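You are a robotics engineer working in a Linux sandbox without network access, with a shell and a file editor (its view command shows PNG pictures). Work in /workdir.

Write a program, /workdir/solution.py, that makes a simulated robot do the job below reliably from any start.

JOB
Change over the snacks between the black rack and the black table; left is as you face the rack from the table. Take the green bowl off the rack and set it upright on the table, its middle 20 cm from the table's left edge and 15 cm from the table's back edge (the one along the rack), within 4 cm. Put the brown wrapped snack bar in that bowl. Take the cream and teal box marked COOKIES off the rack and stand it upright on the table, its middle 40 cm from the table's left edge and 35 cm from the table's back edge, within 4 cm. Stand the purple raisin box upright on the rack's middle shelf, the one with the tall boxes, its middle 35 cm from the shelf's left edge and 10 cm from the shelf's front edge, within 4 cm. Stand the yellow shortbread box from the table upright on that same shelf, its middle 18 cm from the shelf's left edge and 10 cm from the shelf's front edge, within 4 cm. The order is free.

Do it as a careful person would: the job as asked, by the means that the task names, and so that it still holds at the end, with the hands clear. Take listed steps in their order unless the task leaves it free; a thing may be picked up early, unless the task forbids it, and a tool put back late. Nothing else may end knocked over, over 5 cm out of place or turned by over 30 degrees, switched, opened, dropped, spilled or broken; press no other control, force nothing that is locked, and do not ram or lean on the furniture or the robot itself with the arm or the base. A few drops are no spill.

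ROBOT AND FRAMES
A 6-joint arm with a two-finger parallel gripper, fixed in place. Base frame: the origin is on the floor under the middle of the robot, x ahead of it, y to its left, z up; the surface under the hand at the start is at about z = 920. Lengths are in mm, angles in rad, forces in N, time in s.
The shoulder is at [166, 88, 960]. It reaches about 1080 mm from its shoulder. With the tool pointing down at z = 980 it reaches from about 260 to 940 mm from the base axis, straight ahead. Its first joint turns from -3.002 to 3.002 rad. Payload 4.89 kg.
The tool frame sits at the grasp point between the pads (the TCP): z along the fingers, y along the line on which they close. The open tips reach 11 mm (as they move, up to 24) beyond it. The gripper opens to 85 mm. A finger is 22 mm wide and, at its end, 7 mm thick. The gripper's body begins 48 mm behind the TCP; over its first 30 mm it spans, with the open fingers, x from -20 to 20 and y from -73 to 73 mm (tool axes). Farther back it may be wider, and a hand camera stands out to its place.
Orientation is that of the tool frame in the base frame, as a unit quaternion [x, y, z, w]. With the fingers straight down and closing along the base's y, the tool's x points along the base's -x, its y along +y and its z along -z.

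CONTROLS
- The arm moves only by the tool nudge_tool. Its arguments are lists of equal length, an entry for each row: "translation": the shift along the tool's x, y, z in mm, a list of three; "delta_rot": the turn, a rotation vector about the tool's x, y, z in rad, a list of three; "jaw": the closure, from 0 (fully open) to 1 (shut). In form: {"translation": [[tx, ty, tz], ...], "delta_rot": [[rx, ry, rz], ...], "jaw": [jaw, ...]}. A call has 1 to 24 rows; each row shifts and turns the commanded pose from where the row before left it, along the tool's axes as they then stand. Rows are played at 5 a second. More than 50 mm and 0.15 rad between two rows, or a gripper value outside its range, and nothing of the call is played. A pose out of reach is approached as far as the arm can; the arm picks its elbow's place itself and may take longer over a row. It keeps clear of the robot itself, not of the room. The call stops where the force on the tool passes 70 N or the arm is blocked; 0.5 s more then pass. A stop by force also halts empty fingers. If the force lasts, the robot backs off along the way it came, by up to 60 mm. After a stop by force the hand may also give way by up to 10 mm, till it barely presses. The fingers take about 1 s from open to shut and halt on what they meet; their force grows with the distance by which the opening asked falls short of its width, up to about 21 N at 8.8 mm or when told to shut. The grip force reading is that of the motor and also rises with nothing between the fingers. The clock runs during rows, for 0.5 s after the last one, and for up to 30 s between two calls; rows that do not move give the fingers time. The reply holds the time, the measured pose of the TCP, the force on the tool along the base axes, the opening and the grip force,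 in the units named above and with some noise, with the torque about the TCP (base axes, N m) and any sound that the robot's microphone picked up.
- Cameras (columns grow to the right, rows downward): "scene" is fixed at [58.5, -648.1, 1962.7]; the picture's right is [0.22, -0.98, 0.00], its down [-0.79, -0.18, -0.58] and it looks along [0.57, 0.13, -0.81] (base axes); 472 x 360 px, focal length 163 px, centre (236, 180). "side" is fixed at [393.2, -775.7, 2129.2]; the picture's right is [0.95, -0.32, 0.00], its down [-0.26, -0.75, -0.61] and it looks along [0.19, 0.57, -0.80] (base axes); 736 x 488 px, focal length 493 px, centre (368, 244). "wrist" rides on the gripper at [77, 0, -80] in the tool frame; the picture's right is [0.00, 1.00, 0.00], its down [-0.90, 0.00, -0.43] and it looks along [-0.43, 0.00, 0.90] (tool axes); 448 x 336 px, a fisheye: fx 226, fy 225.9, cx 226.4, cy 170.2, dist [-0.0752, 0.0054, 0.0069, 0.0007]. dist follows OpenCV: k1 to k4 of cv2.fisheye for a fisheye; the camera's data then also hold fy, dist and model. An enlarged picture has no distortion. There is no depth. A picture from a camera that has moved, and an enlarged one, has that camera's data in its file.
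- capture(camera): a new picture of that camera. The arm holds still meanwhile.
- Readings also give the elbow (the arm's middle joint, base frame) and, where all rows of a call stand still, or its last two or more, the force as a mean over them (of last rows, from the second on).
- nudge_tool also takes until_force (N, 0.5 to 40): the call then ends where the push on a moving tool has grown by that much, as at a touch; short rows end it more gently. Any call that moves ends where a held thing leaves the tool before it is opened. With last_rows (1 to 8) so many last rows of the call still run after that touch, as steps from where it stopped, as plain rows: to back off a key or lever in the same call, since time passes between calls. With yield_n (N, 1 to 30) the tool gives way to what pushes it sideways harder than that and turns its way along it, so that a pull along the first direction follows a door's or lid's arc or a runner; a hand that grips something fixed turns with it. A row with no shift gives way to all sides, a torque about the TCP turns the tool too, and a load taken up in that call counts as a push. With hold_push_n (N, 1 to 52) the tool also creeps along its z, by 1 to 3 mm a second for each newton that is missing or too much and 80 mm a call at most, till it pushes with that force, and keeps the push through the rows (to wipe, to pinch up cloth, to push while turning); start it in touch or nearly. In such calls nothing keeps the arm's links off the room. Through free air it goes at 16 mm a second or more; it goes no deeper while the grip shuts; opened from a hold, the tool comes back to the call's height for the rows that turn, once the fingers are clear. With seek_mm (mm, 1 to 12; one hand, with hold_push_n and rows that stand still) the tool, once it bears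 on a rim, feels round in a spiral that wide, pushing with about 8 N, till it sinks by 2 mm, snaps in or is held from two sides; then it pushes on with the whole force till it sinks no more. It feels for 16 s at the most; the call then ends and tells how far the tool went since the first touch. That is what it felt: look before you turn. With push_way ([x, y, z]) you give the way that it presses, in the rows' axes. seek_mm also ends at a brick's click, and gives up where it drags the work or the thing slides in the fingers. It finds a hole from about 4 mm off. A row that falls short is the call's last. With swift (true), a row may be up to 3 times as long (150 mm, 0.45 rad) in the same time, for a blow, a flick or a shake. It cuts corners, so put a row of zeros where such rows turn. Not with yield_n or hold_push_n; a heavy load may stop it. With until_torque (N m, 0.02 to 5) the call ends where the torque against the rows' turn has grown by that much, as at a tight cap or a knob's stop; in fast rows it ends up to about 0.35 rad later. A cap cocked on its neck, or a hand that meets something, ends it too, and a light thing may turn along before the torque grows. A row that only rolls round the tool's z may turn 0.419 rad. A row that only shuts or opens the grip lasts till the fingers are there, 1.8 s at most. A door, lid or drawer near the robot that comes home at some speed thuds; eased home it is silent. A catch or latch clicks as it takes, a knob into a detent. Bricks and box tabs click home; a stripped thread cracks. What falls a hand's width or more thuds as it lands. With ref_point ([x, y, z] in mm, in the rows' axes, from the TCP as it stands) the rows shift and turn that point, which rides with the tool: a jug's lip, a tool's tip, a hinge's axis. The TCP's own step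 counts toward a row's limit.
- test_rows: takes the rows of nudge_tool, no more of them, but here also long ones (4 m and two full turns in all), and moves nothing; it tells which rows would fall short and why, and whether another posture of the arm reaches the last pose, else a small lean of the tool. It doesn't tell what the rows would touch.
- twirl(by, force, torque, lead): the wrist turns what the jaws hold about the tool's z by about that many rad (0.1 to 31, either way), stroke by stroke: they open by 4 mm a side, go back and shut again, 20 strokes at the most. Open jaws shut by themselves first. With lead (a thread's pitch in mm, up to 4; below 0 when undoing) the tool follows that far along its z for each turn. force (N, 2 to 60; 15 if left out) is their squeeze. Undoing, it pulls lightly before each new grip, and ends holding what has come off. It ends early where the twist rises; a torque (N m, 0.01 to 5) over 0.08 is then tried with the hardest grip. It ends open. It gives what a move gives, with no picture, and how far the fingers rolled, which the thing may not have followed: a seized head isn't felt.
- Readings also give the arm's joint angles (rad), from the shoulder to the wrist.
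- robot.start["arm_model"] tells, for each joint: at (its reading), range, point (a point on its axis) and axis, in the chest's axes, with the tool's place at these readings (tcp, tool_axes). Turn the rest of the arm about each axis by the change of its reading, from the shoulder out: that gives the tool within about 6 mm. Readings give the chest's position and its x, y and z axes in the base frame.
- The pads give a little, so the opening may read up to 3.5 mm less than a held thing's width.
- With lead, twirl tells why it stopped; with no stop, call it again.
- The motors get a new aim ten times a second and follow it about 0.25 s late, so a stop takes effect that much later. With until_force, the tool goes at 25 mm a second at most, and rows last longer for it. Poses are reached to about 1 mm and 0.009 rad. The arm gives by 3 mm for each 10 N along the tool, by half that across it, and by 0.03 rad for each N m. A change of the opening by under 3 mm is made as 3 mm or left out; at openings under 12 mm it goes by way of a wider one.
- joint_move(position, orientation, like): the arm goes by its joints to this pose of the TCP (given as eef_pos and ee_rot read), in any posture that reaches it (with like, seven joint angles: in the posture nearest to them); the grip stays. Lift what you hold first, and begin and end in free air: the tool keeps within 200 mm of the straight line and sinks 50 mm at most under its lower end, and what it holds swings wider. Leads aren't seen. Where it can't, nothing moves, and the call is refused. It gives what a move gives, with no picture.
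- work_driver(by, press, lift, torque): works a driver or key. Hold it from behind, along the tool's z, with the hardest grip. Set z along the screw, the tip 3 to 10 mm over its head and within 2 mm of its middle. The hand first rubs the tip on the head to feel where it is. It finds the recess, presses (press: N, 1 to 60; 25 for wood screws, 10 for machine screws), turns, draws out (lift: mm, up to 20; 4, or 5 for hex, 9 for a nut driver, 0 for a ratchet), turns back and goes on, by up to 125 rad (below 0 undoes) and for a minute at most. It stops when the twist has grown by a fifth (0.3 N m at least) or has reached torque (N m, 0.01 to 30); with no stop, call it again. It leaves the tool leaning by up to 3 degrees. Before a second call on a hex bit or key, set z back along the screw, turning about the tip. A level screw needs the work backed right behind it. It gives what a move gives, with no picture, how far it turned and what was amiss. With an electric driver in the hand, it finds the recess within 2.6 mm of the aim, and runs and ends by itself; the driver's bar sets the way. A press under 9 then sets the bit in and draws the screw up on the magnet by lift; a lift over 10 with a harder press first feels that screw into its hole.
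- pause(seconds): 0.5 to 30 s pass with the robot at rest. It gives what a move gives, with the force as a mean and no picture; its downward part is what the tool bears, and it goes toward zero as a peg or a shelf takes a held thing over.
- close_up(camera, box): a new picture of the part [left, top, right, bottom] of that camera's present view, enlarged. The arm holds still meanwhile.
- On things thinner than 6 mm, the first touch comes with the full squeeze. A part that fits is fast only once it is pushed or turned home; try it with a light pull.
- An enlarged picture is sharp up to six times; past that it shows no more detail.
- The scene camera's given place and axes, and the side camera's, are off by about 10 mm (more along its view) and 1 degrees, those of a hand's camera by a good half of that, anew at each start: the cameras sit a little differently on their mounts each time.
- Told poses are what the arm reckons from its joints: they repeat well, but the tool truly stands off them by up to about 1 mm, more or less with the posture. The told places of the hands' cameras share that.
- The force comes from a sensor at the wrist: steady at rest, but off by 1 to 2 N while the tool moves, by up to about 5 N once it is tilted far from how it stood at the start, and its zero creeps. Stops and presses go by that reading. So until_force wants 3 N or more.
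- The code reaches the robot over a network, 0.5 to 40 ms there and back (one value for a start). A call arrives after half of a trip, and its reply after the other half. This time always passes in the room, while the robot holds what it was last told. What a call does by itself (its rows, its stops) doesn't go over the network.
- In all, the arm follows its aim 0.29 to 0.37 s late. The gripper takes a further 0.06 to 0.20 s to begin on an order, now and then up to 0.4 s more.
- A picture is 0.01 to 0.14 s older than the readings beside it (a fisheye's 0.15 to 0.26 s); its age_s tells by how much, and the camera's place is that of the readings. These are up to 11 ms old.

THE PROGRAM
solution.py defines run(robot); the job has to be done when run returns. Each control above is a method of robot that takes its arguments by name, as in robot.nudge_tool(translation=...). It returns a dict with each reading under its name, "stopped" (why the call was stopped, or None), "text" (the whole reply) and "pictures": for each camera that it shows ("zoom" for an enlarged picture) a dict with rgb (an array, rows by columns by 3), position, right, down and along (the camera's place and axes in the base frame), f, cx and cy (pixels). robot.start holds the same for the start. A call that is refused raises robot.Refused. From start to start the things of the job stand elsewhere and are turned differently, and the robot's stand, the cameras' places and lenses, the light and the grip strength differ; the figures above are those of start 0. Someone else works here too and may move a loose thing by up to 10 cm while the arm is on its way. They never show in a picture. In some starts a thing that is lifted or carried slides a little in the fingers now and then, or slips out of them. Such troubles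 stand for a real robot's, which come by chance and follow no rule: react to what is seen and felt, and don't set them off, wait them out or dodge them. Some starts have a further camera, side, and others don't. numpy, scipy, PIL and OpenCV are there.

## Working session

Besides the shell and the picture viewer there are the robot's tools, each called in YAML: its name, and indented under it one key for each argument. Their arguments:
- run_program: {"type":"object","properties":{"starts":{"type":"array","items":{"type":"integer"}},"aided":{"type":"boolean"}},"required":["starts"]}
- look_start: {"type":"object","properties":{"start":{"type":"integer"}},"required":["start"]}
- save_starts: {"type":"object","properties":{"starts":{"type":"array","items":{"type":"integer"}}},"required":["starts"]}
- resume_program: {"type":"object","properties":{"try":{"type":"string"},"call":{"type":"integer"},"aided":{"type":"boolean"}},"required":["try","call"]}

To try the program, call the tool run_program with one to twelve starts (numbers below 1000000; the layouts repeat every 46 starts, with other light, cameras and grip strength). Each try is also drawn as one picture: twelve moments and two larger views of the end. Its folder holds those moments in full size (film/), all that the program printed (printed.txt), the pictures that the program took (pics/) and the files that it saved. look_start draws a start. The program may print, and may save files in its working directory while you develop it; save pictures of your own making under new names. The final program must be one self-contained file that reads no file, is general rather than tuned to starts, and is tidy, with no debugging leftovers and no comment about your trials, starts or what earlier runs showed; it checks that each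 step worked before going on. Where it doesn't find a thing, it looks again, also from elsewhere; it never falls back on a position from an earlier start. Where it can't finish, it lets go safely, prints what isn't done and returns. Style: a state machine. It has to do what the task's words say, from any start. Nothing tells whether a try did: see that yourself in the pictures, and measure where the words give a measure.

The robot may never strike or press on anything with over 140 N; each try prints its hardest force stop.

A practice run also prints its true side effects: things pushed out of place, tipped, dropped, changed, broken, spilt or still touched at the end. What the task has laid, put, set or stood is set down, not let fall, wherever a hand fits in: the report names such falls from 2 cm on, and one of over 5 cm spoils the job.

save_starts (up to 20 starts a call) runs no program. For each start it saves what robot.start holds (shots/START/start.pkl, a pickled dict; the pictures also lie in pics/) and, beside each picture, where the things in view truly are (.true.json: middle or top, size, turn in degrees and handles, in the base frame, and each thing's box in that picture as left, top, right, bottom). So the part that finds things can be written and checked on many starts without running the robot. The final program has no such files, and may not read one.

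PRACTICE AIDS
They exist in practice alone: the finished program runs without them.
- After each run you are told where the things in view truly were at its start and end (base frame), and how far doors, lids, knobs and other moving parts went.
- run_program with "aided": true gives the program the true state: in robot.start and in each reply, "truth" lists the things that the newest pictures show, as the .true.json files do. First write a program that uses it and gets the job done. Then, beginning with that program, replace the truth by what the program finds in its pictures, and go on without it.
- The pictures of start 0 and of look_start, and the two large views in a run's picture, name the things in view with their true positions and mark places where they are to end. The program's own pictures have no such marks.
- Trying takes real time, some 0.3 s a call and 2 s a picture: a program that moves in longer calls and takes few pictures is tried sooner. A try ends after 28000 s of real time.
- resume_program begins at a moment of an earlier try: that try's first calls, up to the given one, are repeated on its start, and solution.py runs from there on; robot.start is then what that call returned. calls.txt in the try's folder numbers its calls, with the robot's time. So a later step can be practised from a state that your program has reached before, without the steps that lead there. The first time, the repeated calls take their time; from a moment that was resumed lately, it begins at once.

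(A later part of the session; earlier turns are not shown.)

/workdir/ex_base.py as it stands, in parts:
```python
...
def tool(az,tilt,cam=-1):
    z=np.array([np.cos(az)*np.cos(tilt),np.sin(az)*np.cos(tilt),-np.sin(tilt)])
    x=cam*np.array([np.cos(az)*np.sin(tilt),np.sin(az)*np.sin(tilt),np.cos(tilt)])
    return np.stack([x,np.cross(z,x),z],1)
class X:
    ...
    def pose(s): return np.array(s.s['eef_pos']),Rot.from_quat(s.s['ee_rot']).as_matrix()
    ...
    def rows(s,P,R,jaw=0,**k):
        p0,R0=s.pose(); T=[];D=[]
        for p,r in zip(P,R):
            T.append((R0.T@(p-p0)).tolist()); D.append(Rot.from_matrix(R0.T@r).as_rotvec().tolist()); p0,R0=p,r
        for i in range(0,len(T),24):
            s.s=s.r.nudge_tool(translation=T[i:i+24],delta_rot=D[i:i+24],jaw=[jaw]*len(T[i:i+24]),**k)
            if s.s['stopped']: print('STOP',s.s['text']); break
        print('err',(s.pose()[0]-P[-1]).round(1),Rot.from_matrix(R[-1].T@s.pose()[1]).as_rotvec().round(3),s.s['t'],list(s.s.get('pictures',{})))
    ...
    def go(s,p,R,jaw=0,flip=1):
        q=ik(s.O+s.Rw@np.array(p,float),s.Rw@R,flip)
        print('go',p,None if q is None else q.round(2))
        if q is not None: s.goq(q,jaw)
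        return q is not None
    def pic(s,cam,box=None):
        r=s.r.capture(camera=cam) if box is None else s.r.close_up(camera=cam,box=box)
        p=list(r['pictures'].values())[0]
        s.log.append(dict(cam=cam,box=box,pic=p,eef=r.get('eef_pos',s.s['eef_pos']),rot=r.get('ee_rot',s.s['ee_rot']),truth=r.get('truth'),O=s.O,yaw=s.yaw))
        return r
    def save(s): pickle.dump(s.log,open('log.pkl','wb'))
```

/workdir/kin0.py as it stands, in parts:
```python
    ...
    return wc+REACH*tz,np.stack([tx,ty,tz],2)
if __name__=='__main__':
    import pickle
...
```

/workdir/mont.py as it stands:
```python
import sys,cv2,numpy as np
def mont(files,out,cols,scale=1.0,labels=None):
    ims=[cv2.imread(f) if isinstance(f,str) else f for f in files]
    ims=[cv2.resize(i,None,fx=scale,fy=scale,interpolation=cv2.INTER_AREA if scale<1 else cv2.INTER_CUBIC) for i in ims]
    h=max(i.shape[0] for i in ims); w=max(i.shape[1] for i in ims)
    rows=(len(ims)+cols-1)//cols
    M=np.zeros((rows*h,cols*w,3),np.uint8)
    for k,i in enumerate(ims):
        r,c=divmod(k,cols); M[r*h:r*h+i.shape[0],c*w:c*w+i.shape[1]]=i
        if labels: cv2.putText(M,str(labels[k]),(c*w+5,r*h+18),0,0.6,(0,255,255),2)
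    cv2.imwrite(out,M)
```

View /workdir/v/a.png

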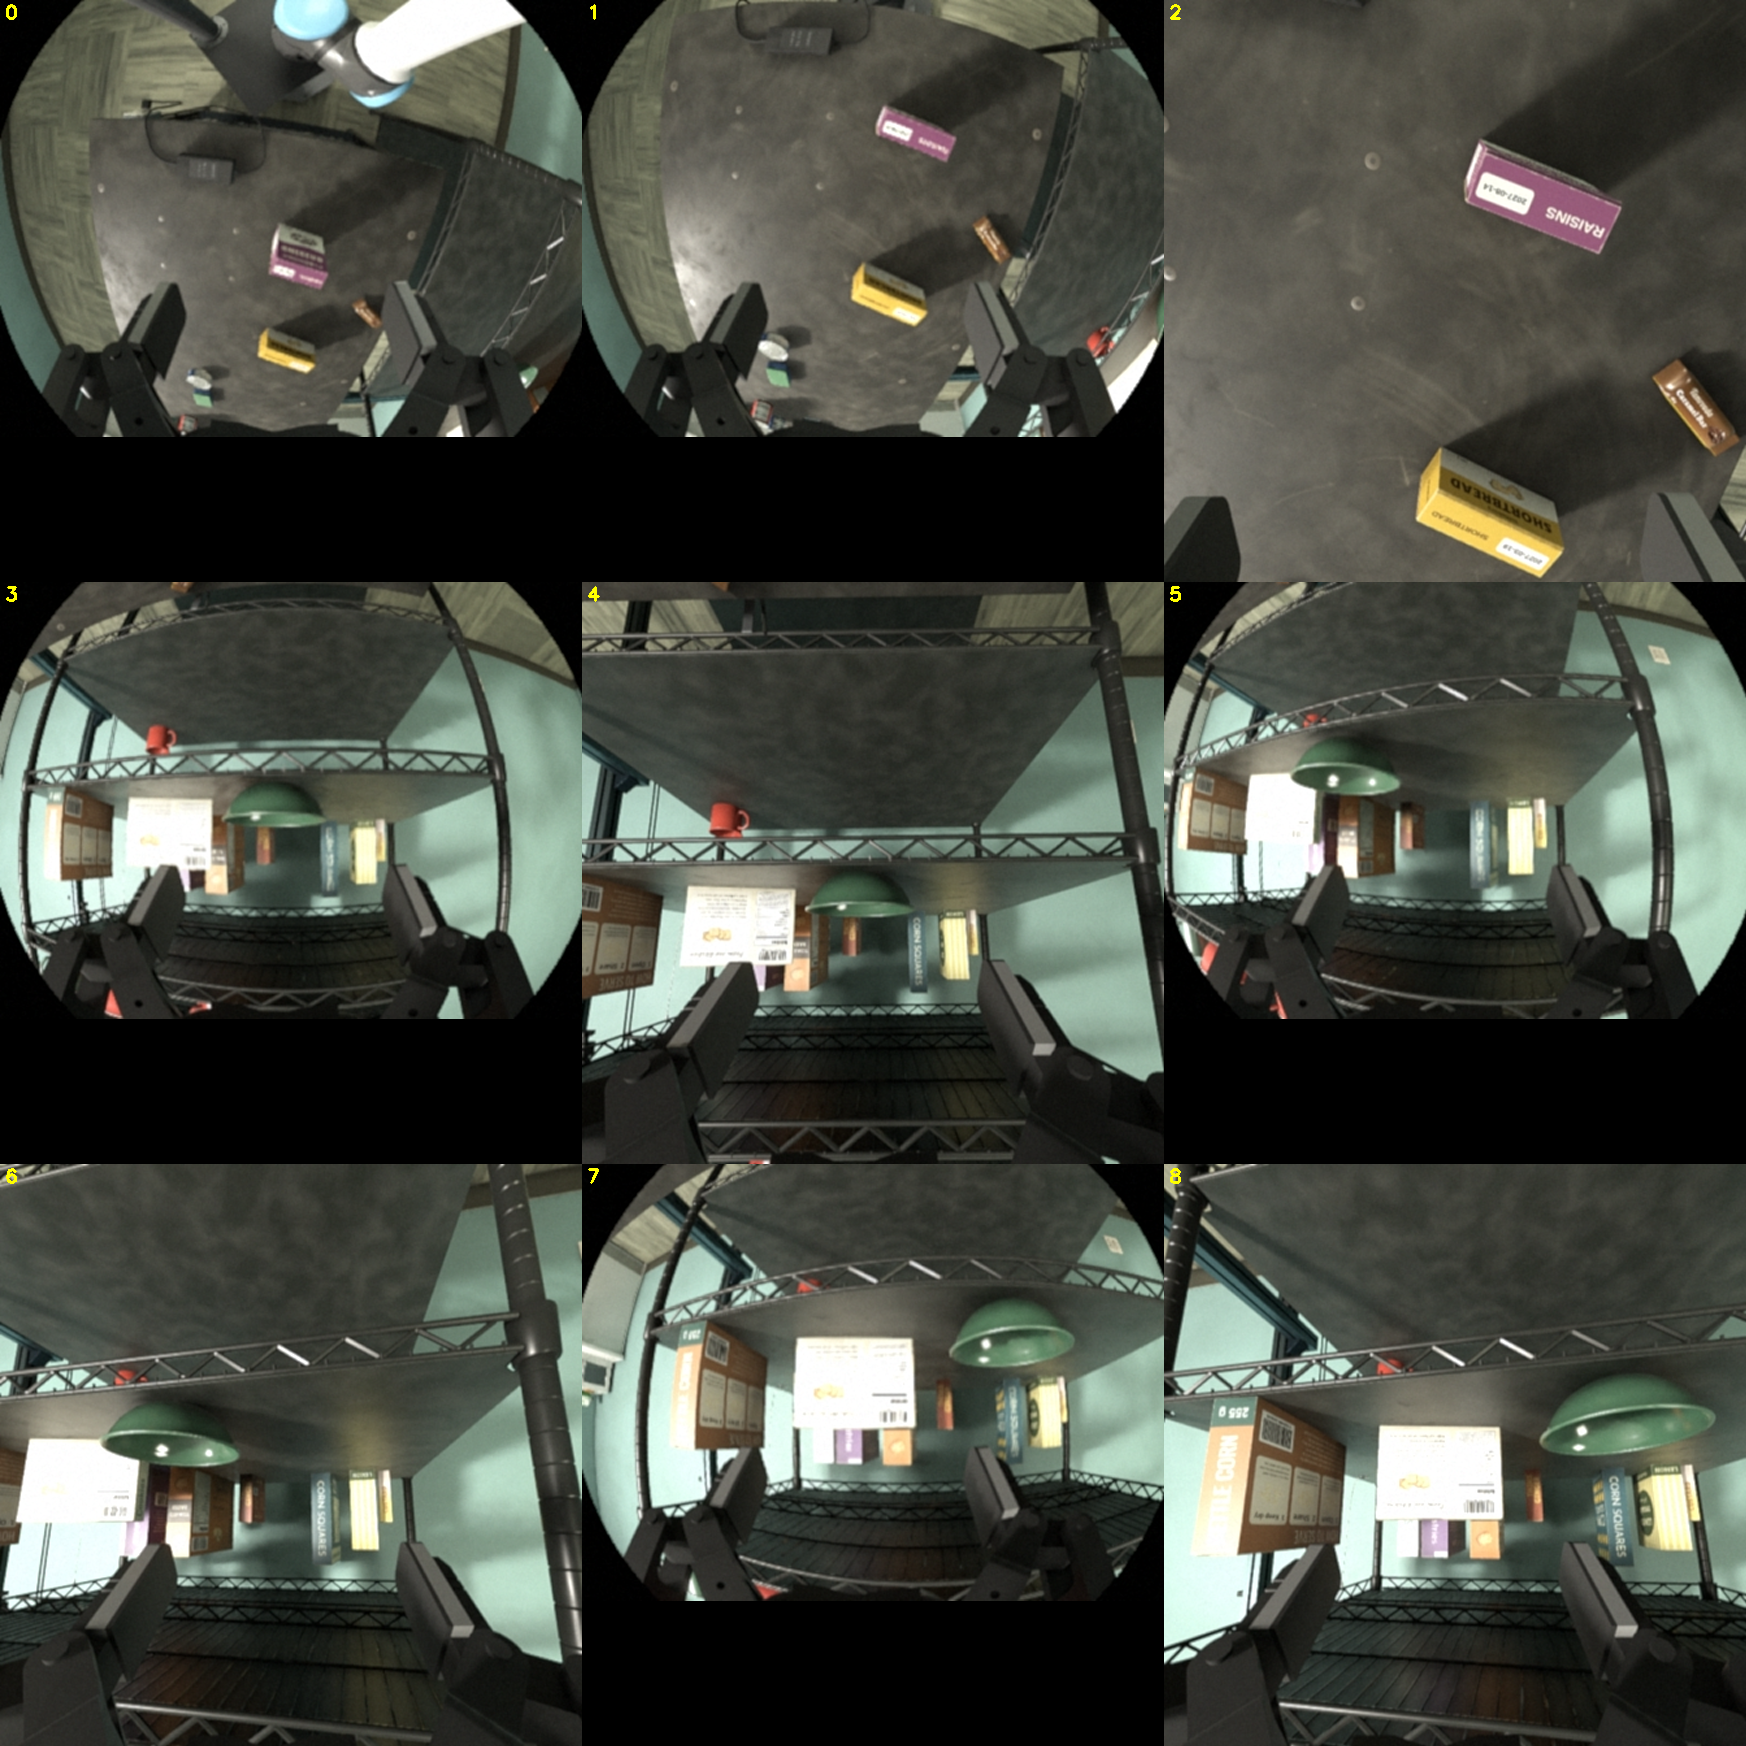

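View /workdir/v/b.png

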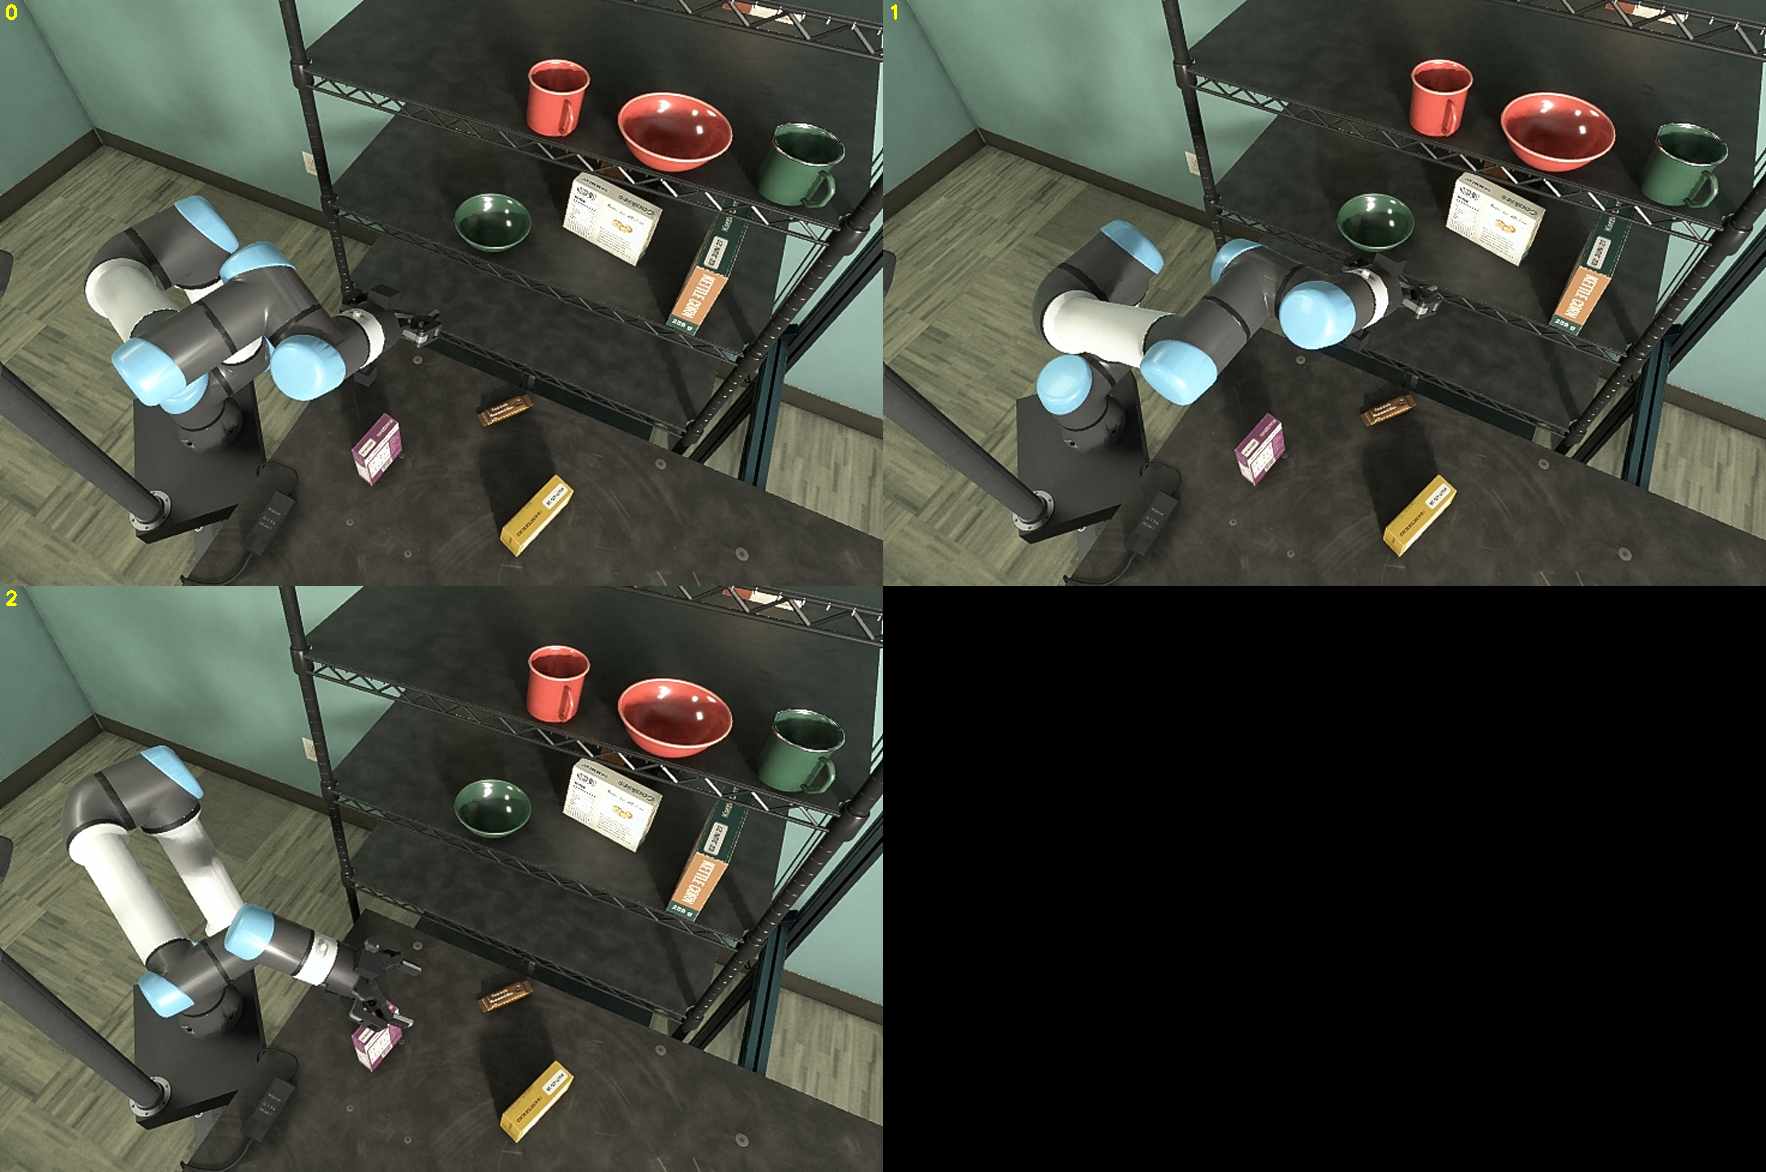

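```bash
cd /workdir; cat ex_base.py > solution.py; cat >> solution.py <<'E'
def proj(p,P):
    d=P-p['position']; return np.array([d@p['right'],d@p['down']])/(d@p['along'])*p['f']+[p['cx'],p['cy']]
def run(robot):
    x=X(robot); d=np.radians
    side=robot.start['pictures']['side']
    def zoom():
        p,R=x.pose(); c=proj(side,p-90*R[:,2]); w=115
        x.pic('side',[int(c[0]-w),int(c[1]-w),int(c[0]+w),int(c[1]+w)])
    x.go([300,-350,1350],tool(d(10),d(90)))
    P=np.array([380,-380,1400.]); Pw=x.O+x.Rw@P
    v=Pw-side['position']; v/=np.linalg.norm(v); v=x.Rw.T@v
    z=np.array([1.,0.1,0]); z-=v*(z@v); z/=np.linalg.norm(z)
    xx=-np.cross(z,v)
    for jaw in (0,0.55,1):
        R=np.stack([v,np.cross(z,v),z],1)
        x.go(P,R,jaw); x.rows([x.pose()[0]]*5,[x.pose()[1]]*5,jaw); print(x.s['opening'],x.s['grasp_force']); zoom(); x.pic('wrist')
    R=np.stack([xx,np.cross(z,xx),z],1)
    x.go(P,R,0); zoom()
    z=-v*0.8+np.array([0.8,0,-0.2]); z/=np.linalg.norm(z); xx=np.cross(z,[0,0,1]); xx/=np.linalg.norm(xx)
    x.go(P+[0,0,100],np.stack([xx,np.cross(z,xx),z],1),0); zoom()
    for p,az,t,c in [([300,-300,1350],10,90,-1),([300,-300,1350],100,80,-1),([300,-300,1350],-60,80,-1),([200,-250,1300],30,60,-1),([300,-250,1420],80,45,-1),([300,-150,1500],80,45,-1),([50,-150,1500],70,45,-1),([500,-100,1480],70,50,-1),([300,-150,1380],80,20,-1)]:
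        if x.go(p,tool(d(az),d(t),c)): x.pic('wrist'); x.pic('wrist',[64,8,384,328])
    x.save()
E
```

```text
(no output)
```

run_program:
  starts: [0]
  aided: true

```text
start 0: the program ran to its end; ended at 77 s after 46 calls; force stops 0; side effects: none; picture: runs/006_start0/film.png
truly, at the start (base frame, mm): bowl middle [742.0, -39.0, 1290.0], turned 131.0 degrees; black table top [709.0, -729.0, 920.0], turned -45.0 degrees; cookie box middle [948.0, -120.0, 1327.0], turned 121.0 degrees; raisin box middle [422.0, -276.0, 987.0], turned -146.0 degrees; rack's box shelf top [977.0, 83.0, 1265.0], turned -45.0 degrees; shortbread box middle [680.0, -490.0, 957.0], turned -156.0 degrees; snack bar middle [716.0, -251.0, 931.0], turned 6.0 degrees; mug middle [790.0, -126.0, 1614.0], turned -98.0 degrees
truly, at the end (base frame, mm): bowl middle [742.0, -39.0, 1290.0], turned 131.0 degrees; black table top [709.0, -729.0, 920.0], turned -45.0 degrees; cookie box middle [948.0, -120.0, 1327.0], turned 121.0 degrees; raisin box middle [422.0, -276.0, 987.0], turned -146.0 degrees; rack's box shelf top [977.0, 83.0, 1265.0], turned -45.0 degrees; shortbread box middle [680.0, -490.0, 957.0], turned -156.0 degrees; snack bar middle [716.0, -251.0, 931.0], turned 6.0 degrees; mug middle [790.0, -126.0, 1614.0], turned -98.0 degrees; bowl middle [912.0, -232.0, 1602.0], turned -45.0 degrees
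go [300, -350, 1350] [-1.02  0.22  0.76  0.98  1.57 -0.41]
err [ 0.  -0.5  0. ] [-0.     0.     0.003] 3.7 []
go [ 380. -380. 1400.] [-1.3  -0.11  1.79  3.05  0.9   0.28]
err [-0.   0.1 -0. ] [-0.002 -0.001 -0.001] 13.0 []
err [ 0.1  0.1 -0.2] [-0.001  0.002  0.001] 14.7 []
85.1 0.0
go [ 380. -380. 1400.] [-1.3  -0.11  1.79  3.05  0.9   0.28]
err [-0.1  0.3  0.9] [-0.002  0.001 -0.   ] 16.6 []
err [-0.1  0.  -0.1] [0. 0. 0.] 18.3 []
38.1 0.0
go [ 380. -380. 1400.] [-1.3  -0.11  1.79  3.05  0.9   0.28]
err [ 0.3 -0.5 -0.2] [ 0.006 -0.002  0.001] 19.5 []
err [-0.1 -0.1  0. ] [0. 0. 0.] 21.2 []
0.0 17.3
go [ 380. -380. 1400.] [-1.3  -0.11  1.79  3.05  0.9  -1.3 ]
err [-0.2  0.  -0. ] [-0.    -0.004 -0.004] 24.6 []
go [ 380. -380. 1500.] [-1.02  0.13  1.65  3.83  1.62 -1.6 ]
err [-0.3  0.3 -0.3] [-0.003  0.002  0.004] 29.4 []
go [300, -300, 1350] [-0.93  0.23  0.75  0.98  1.57 -0.32]
err [ 0.4 -0.9  0.4] [ 0.006 -0.008  0.003] 39.0 []
go [300, -300, 1350] [-1.    0.25  0.71  0.9   1.41 -1.97]
err [0.3 0.5 0. ] [-0.009  0.001  0.001] 43.0 []
go [300, -300, 1350] [-0.86  0.17  0.87  1.14  1.71  0.96]
err [-0.1 -0.1 -0.7] [-0.003  0.001  0.002] 50.5 []
go [200, -250, 1300] [-1.05 -0.38  1.65  1.65  1.21 -0.72]
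err [ 0.6 -0.3  1.2] [-0.003 -0.     0.003] 58.6 []
go [300, -250, 1420] [-1.17  0.19  0.74  0.73  0.81 -1.86]
err [-0.3 -0.1 -1. ] [-0.001 -0.002  0.   ] 66.5 []
go [300, -150, 1500] [-0.97  0.4   0.2   0.59  0.79 -1.59]
err [ 0.4  0.9 -0.3] [ 0.003  0.004 -0.001] 69.5 []
go [50, -150, 1500] [-1.19 -0.34  0.97  0.57  0.79 -1.65]
err [-0.9 -0.6 -0.3] [-0.004  0.003  0.004] 73.1 []
go [500, -100, 1480] None
go [300, -150, 1380] [-1.09  0.02  1.26  0.94  0.37 -1.94]
err [1.6 0.2 2.3] [ 0.001 -0.002 -0.005] 76.9 []
```

```bash
cd /workdir; cat > g1.py <<'E'
from mont import *
import pickle
from scipy.spatial.transform import Rotation as Rot
def proj(p,P):
    d=np.asarray(P)-p['position']; return np.stack([d@p['right'],d@p['down']],-1)/(d@p['along'])[...,None]*p['f']+[p['cx'],p['cy']]
L=pickle.load(open('runs/006_start0/log.pkl','rb'))
ims=[]
for l in L:
    if l['cam']!='side': continue
    p=l['pic']; R=Rot.from_quat(l['rot']).as_matrix(); t=np.array(l['eef'])
    v=R.T@(t-90*R[:,2]-p['position']); print(v, p['rgb'].shape)
    k=np.argmax(np.abs(v)); s=2.0
    if k==0: A,B=np.meshgrid(np.arange(-300,60,1/s),np.arange(-140,140,1/s)); P=np.stack([0*A,B,A],-1)
    elif k==1: A,B=np.meshgrid(np.arange(-300,60,1/s),np.arange(-140,140,1/s)); P=np.stack([B,0*A,A],-1)
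    else: A,B=np.meshgrid(np.arange(-180,180,1/s),np.arange(-140,140,1/s)); P=np.stack([A,B,0*A-90],-1)
    uv=proj(p,t+P@R.T).astype(np.float32)
    im=cv2.remap(p['rgb'][...,::-1],uv[...,0],uv[...,1],cv2.INTER_CUBIC)
    im=((im/255.)**0.6*255).astype(np.uint8)
    a0=A[0,0]
    for a in range(int(a0),180,20):
        for b in range(-140,140,20):
            cv2.circle(im,(int((a-a0)*s),int((b+140)*s)),2 if a%100==0 and b%100==0 else 1,(0,0,255) if a==0 or b==0 else (0,255,255),-1)
    ims.append(im)
mont([ims[i] for i in (0,1,3,4)],'v/a.png',2,1.1,range(9))
E
python3 g1.py
```

```text
[ 8.02885932e+02  2.00589299e-01 -8.90004023e+01] (488, 736, 3)
[ 8.01985530e+02  4.84682130e-01 -8.94570933e+01] (488, 736, 3)
[802.57393185  -0.99786799 -90.94772179] (488, 736, 3)
[ -3.35498791 802.58446366 -89.88708417] (488, 736, 3)
[-227.51884272  447.50413929 -596.79656818] (488, 736, 3)
```

View /workdir/v/a.png

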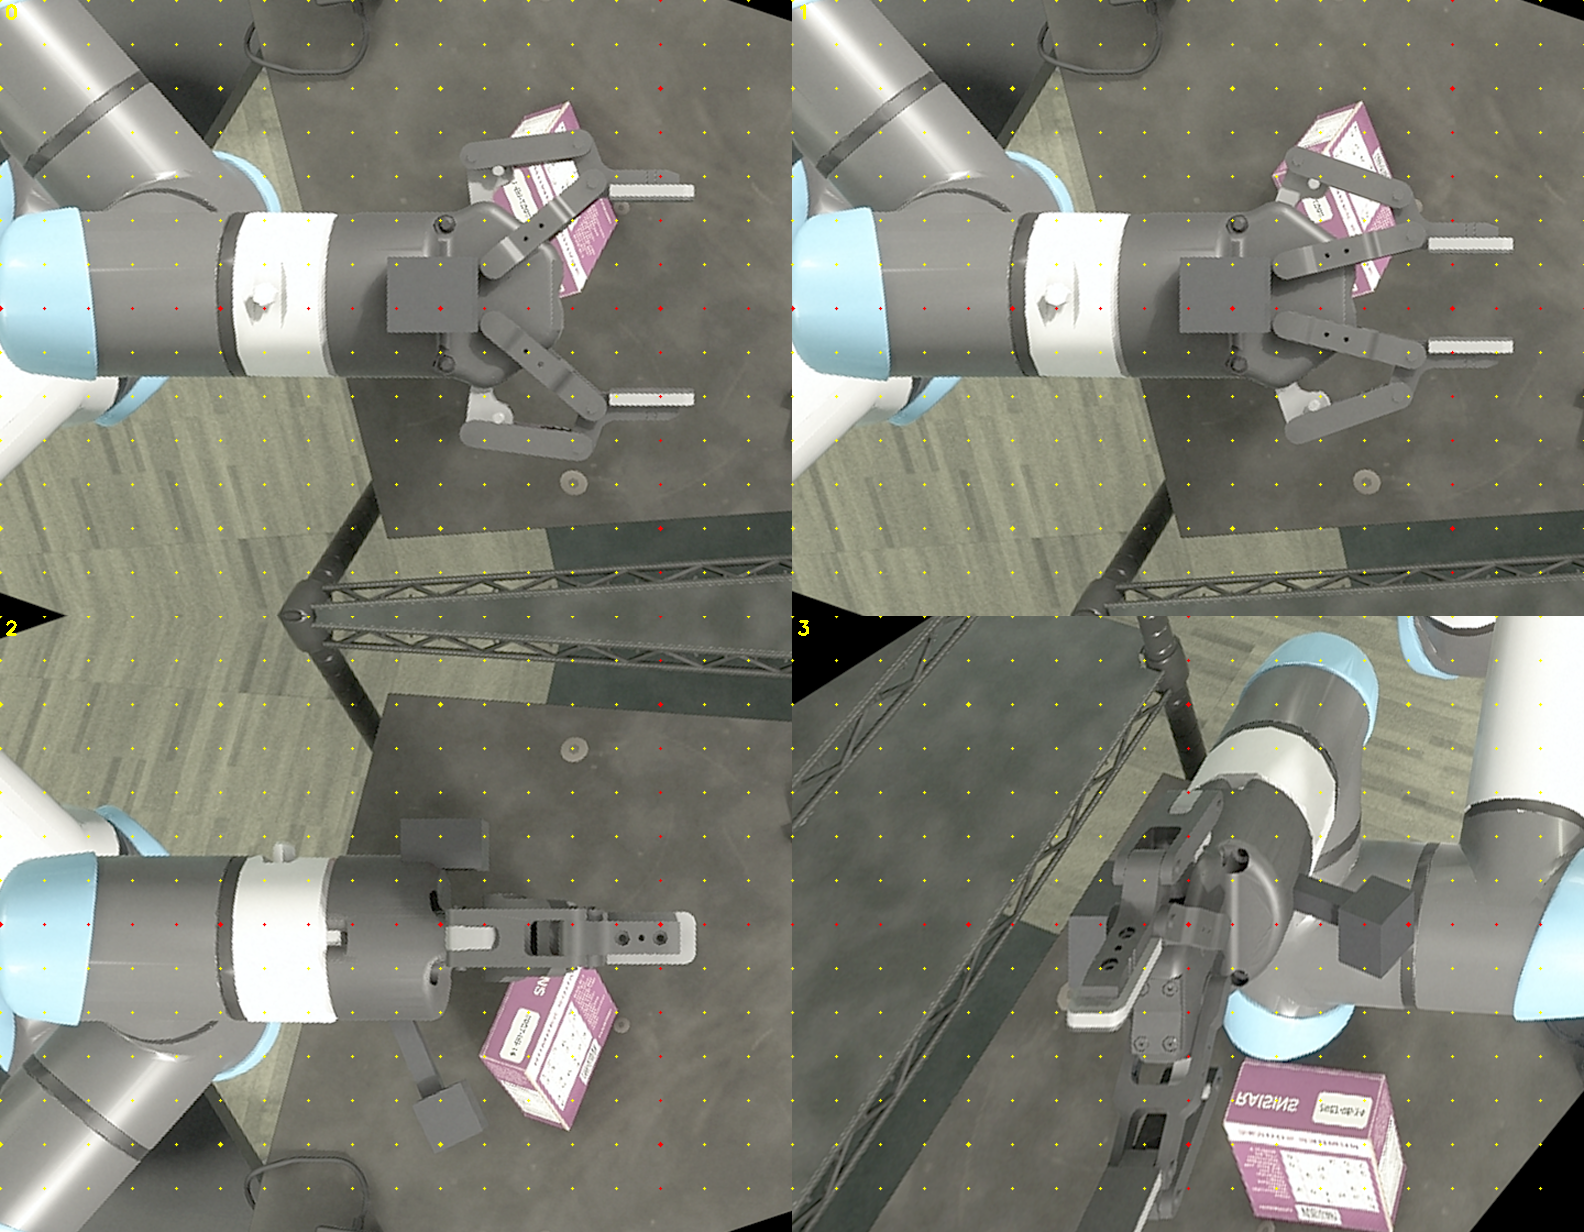

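```bash
cd /workdir; cat > camlib.py <<'E'
import numpy as np, cv2, pickle
from scipy.spatial.transform import Rotation as Rot
class V:
    def __init__(s,p,dx=np.zeros(6),O=np.zeros(3),yaw=0):
        s.p=p; s.rgb=p['rgb']; s.fish=p.get('model')=='fisheye'; s.f=np.array([p['f'],p.get('fy',p['f'])]); s.c=np.array([p['cx'],p['cy']]); s.k=p.get('dist')
        Rw=Rot.from_euler('z',yaw).as_matrix()
        s.R0=Rw.T@np.stack([p['right'],p['down'],p['along']],1); s.t0=Rw.T@(p['position']-O); s.set(dx)
    def set(s,dx):
        s.R=s.R0@Rot.from_rotvec(dx[3:]).as_matrix(); s.t=s.t0+s.R0@dx[:3]
    def proj(s,P):
        d=(np.asarray(P,float)-s.t)@s.R
        if not s.fish: return d[...,:2]/np.maximum(d[...,2:],1e-3)*s.f+s.c
        r=np.hypot(d[...,0],d[...,1])+1e-9; th=np.arctan2(r,d[...,2]); t2=th*th; k=s.k
        td=th*(1+t2*(k[0]+t2*(k[1]+t2*(k[2]+t2*k[3]))))
        return d[...,:2]*(td/r)[...,None]*s.f+s.c
    def cray(s,uv):
        m=(np.asarray(uv,float)-s.c)/s.f
        if not s.fish: d=np.concatenate([m,np.ones(m.shape[:-1]+(1,))],-1); return d/np.linalg.norm(d,axis=-1,keepdims=True)
        td=np.linalg.norm(m,axis=-1)+1e-9; th=td.copy(); k=s.k
        for _ in range(12):
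            t2=th*th; th=td/(1+t2*(k[0]+t2*(k[1]+t2*(k[2]+t2*k[3]))))
        return np.concatenate([m*(np.sin(th)/td)[...,None],np.cos(th)[...,None]],-1)
    def ray(s,uv): return s.cray(uv)@s.R.T
E
cat > cal0.py <<'E'
from camlib import *
from scipy.optimize import least_squares
L=[l for r in('005','006') for l in pickle.load(open(f'runs/{r}_start0/log.pkl','rb')) if l['cam']=='wrist']
sift=cv2.SIFT_create(contrastThreshold=0.015)
for kind in (True,False):
    Vs=[V(l['pic']) for l in L if (l['box'] is None)==kind]
    F=[sift.detectAndCompute(cv2.cvtColor(v.rgb,cv2.COLOR_RGB2GRAY),None) for v in Vs]
    M=[]
    for i in range(len(Vs)):
        for j in range(i):
            if np.linalg.norm(Vs[i].t-Vs[j].t)<30: continue
            m=[a for a,b in cv2.BFMatcher().knnMatch(F[i][1],F[j][1],2) if a.distance<0.75*b.distance]
            if not m: continue
            a=np.array([F[i][0][k.queryIdx].pt for k in m]); b=np.array([F[j][0][k.trainIdx].pt for k in m])
            k=np.linalg.norm(a-b,axis=1)>3
            M.append((i,j,a[k],b[k]))
    def res(x):
        for v in Vs: v.set(x[:6])
        out=[]
        for i,j,a,b in M:
            ra,rb=Vs[i].ray(a+x[6]),Vs[j].ray(b+x[6]); t=Vs[j].t-Vs[i].t; t=t/np.linalg.norm(t)
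            na,nb=np.cross(t,ra),np.cross(t,rb)
            out.append((na*rb).sum(1)/np.sqrt((na**2).sum(1)+(nb**2).sum(1))*226)
        return np.concatenate(out+[x[6:]*100])
    x=np.zeros(7)
    for fs in (3,1,.4):
        r=least_squares(res,x,loss='cauchy',f_scale=fs,x_scale=[1,1,1,.002,.002,.002,.1]); x=r.x
    e=res(x); print(len(e),(abs(e)<0.7).sum(),x[:3].round(1),np.degrees(x[3:6]).round(2),x[6],np.median(abs(e)))
    np.save(f'dx0_{int(kind)}.npy',x[:6])
E
python3 cal0.py
```

```text
6229 2126 [ 6.1 -1.4  1.2] [ 0.58 -0.13  0.47] -0.0002267211813154549 6.81763297697674
3668 1067 [ 5.9 -3.3  1.3] [ 0.53 -0.16  0.46] 0.00043012782110799603 17.03014135271429
```

```bash
cd /workdir; cat > m1.py <<'E'
from camlib import *
from mont import *
dx=(np.load('dx0_0.npy')+np.load('dx0_1.npy'))/2
L=[l for r in('005','006') for l in pickle.load(open(f'runs/{r}_start0/log.pkl','rb')) if l['cam']=='wrist']
Vs=[V(l['pic'],dx,l['O'],l['yaw']) for l in L]
def rect(v,ax,val,ra,rb,s=1.0,g=50,gam=0.6):
    A,B=np.meshgrid(np.arange(ra[0],ra[1],1/s),np.arange(rb[1],rb[0],-1/s)); C=0*A+val
    P=np.stack({2:[A,B,C],1:[A,C,B],0:[C,A,B]}[ax],-1)
    uv=v.proj(P).astype(np.float32); im=cv2.remap(v.rgb[...,::-1],uv[...,0],uv[...,1],cv2.INTER_CUBIC)
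    im=((im/255.)**gam*255).astype(np.uint8)
    for a in range(-1000,2000,g):
        for b in range(-1000,2000,g):
            c=(int((a-ra[0])*s),int((rb[1]-b)*s))
            cv2.circle(im,c,1,(0,0,255) if a==0 or b==0 else (0,255,255),-1)
            if a%(2*g)==0 and c[1]<g*s and c[1]>=0: cv2.putText(im,str(a),(c[0]-10,12),0,0.4,(255,255,0))
            if b%(2*g)==0 and c[0]<g*s and c[0]>=0: cv2.putText(im,str(b),(0,c[1]),0,0.4,(255,255,0))
    return im
if __name__=='__main__':
    for i,v in enumerate(Vs): print(i,v.fish,v.t.round(),v.R[:,2].round(2))
    mont([rect(Vs[i],2,920,(-150,750),(-900,100),0.9) for i in (0,1)],'v/a.png',2)
E
python3 m1.py
```

```text
0 True [ -77. -358. 1477.] [ 0.42  0.07 -0.91]
1 True [ 173. -358. 1426.] [ 0.42  0.07 -0.91]
2 False [ 173. -358. 1426.] [ 0.42  0.07 -0.91]
3 True [ 245. -309. 1361.] [ 0.01  0.98 -0.17]
4 False [ 245. -309. 1361.] [ 0.01  0.98 -0.17]
5 True [  76. -206. 1400.] [ 0.17  0.97 -0.18]
6 False [  76. -206. 1400.] [ 0.17  0.97 -0.18]
7 True [ 376. -207. 1400.] [ 0.17  0.97 -0.18]
8 False [ 376. -207. 1400.] [ 0.17  0.97 -0.18]
9 True [ 288. -359. 1343.] [ 0.97 -0.    0.24]
10 True [ 288. -359. 1344.] [ 0.97 -0.    0.24]
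11 True [ 289. -359. 1342.] [ 0.97 -0.01  0.24]
12 True [ 223. -308. 1427.] [ 0.42  0.07 -0.9 ]
13 False [ 223. -308. 1427.] [ 0.42  0.07 -0.9 ]
14 True [ 311. -390. 1413.] [-0.1   0.56 -0.82]
15 False [ 311. -390. 1413.] [-0.1   0.56 -0.82]
16 True [ 261. -219. 1412.] [ 0.29 -0.5  -0.82]
17 False [ 261. -219. 1412.] [ 0.29 -0.5  -0.82]
18 True [ 106. -298. 1329.] [ 0.71  0.41 -0.57]
19 False [ 106. -298. 1329.] [ 0.71  0.41 -0.57]
20 True [ 276. -358. 1418.] [ 0.16  0.93 -0.34]
21 False [ 276. -358. 1418.] [ 0.16  0.93 -0.34]
22 True [ 276. -257. 1499.] [ 0.17  0.92 -0.35]
23 False [ 276. -257. 1499.] [ 0.17  0.92 -0.35]
24 True [   8. -253. 1499.] [ 0.32  0.88 -0.34]
25 False [   8. -253. 1499.] [ 0.32  0.88 -0.34]
26 True [ 279. -246. 1335.] [0.17 0.98 0.09]
27 False [ 279. -246. 1335.] [0.17 0.98 0.09]
```

View /workdir/v/a.png

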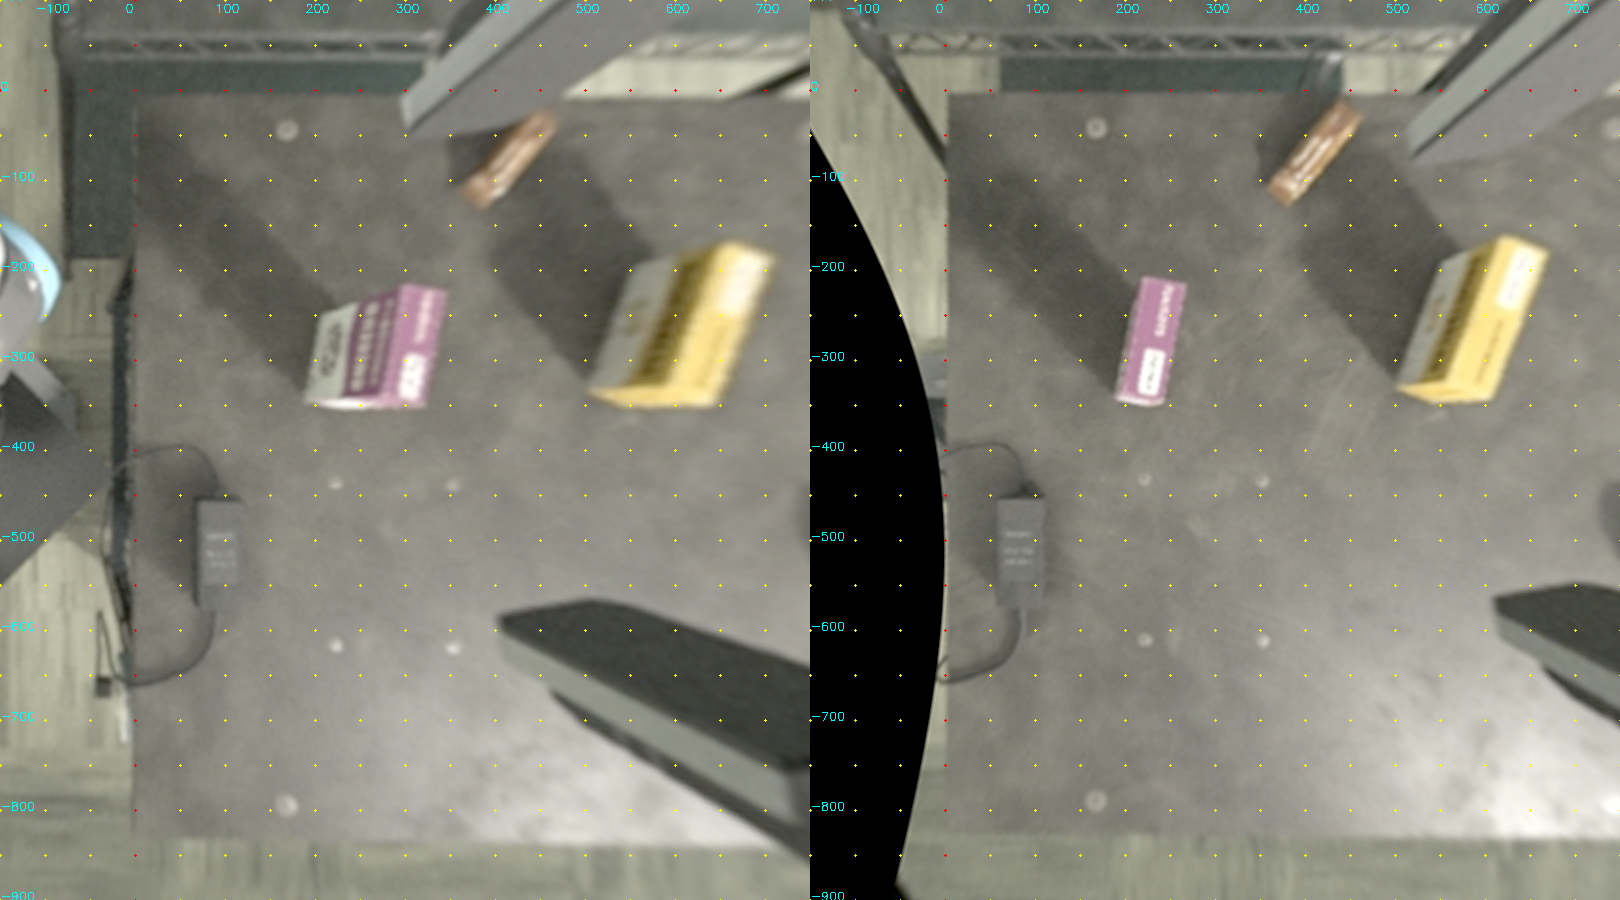

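```bash
cd /workdir; python3 -c "
from m1 import *
mont([rect(Vs[i],1,40,(-150,850),(900,1700),0.9) for i in (3,26,21,25)],'v/a.png',2)
"
```

```text
(no output)
```

View /workdir/v/a.png

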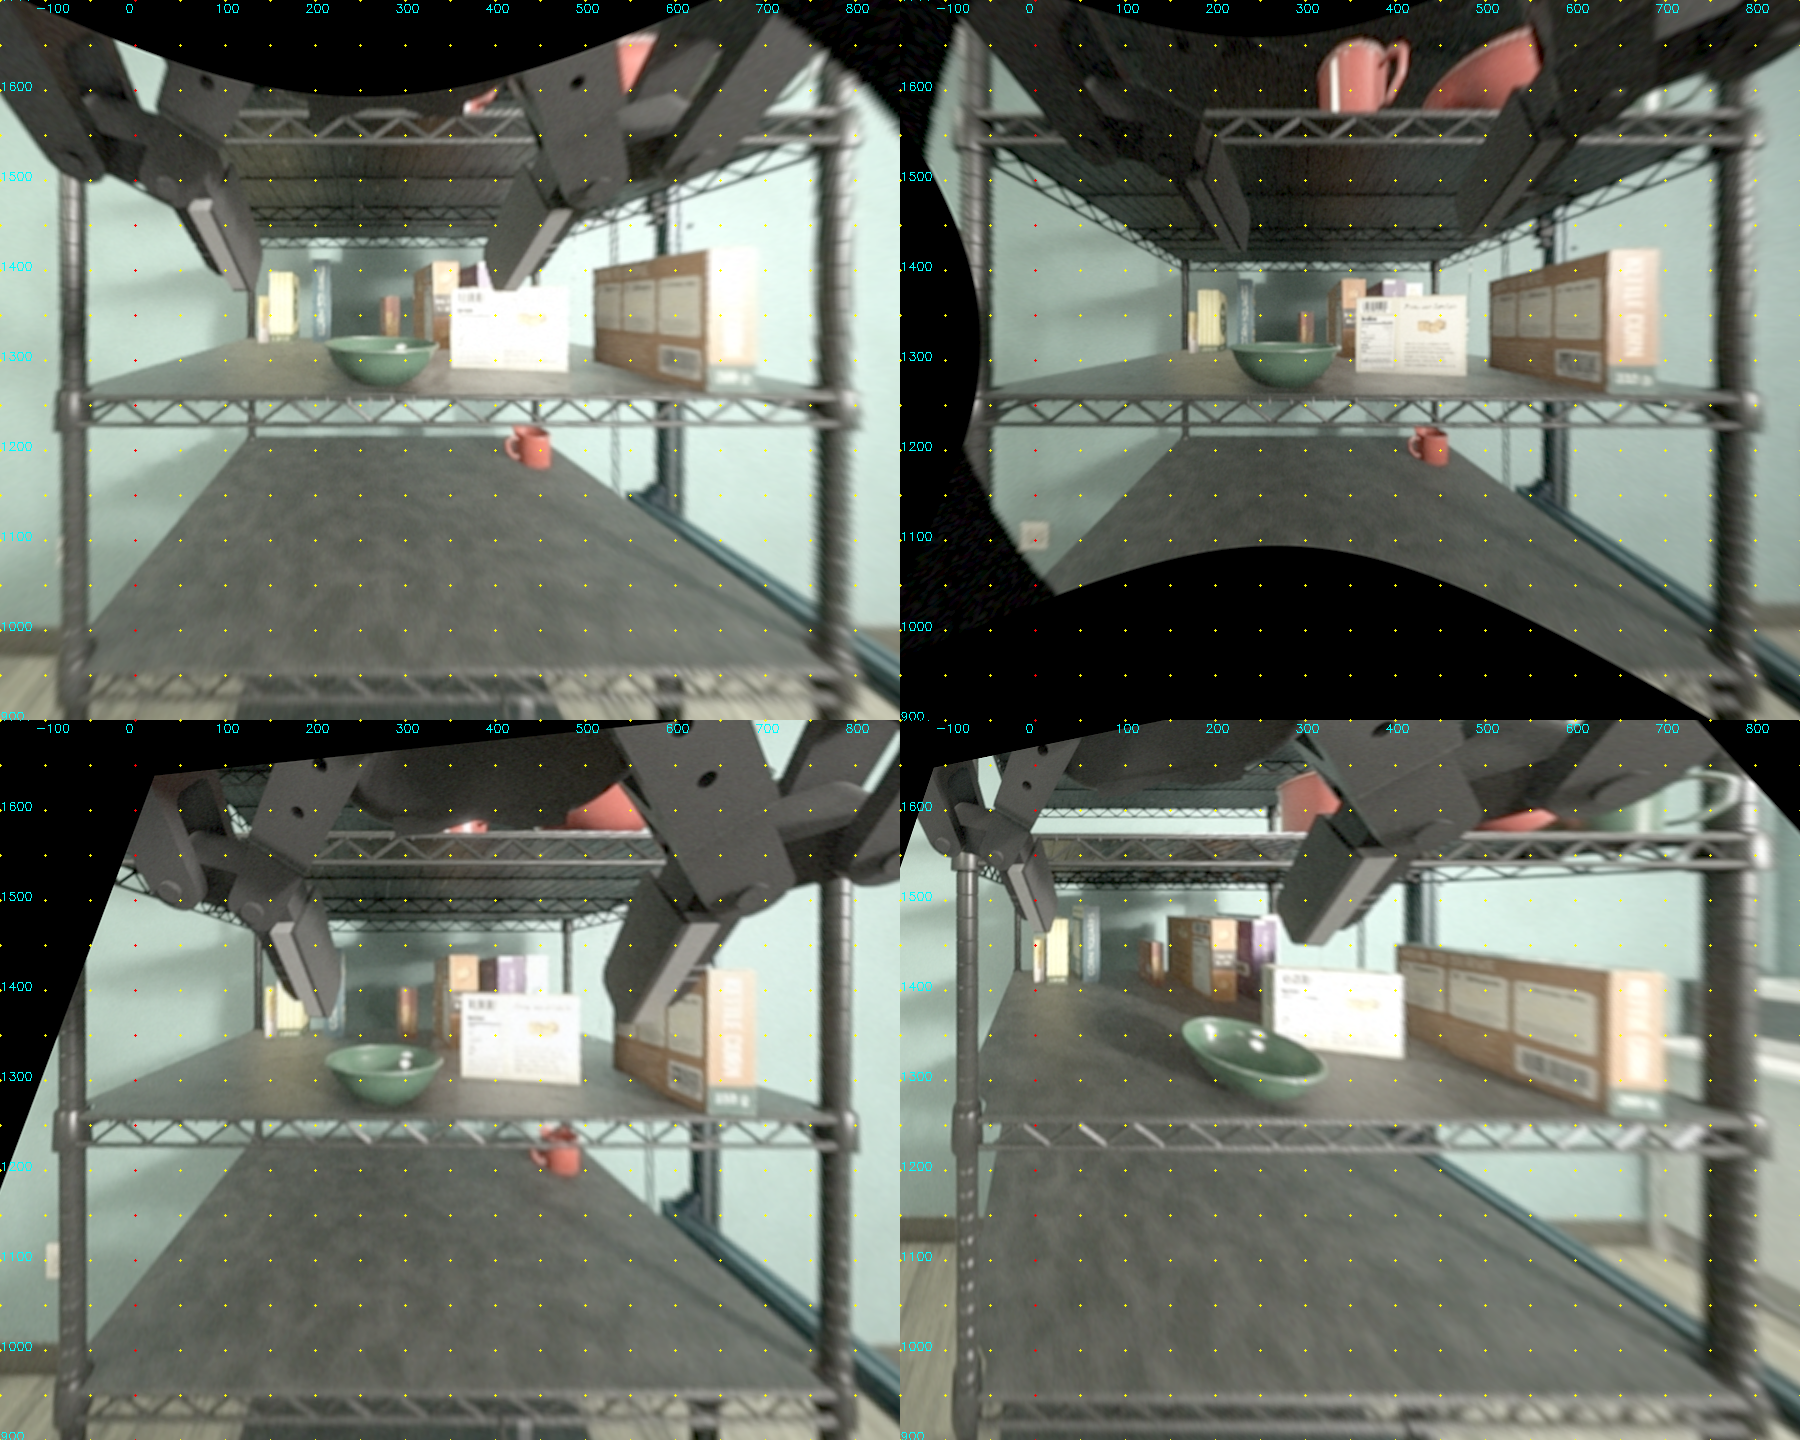

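```bash
cd /workdir; python3 -c "
from m1 import *
mont([rect(Vs[i],2,1265,(-150,850),(0,750),0.9) for i in (23,25)],'v/a.png',2)
ids=[2,5,7,8,14,17,22,26,33,35,39,44]
mont([cv2.imread(f'shots/{i}/pics/000_side.png') for i in (3,5,7,8)],'v/b.png',2,1,(3,5,7,8))
"
```

```text
(no output)
```

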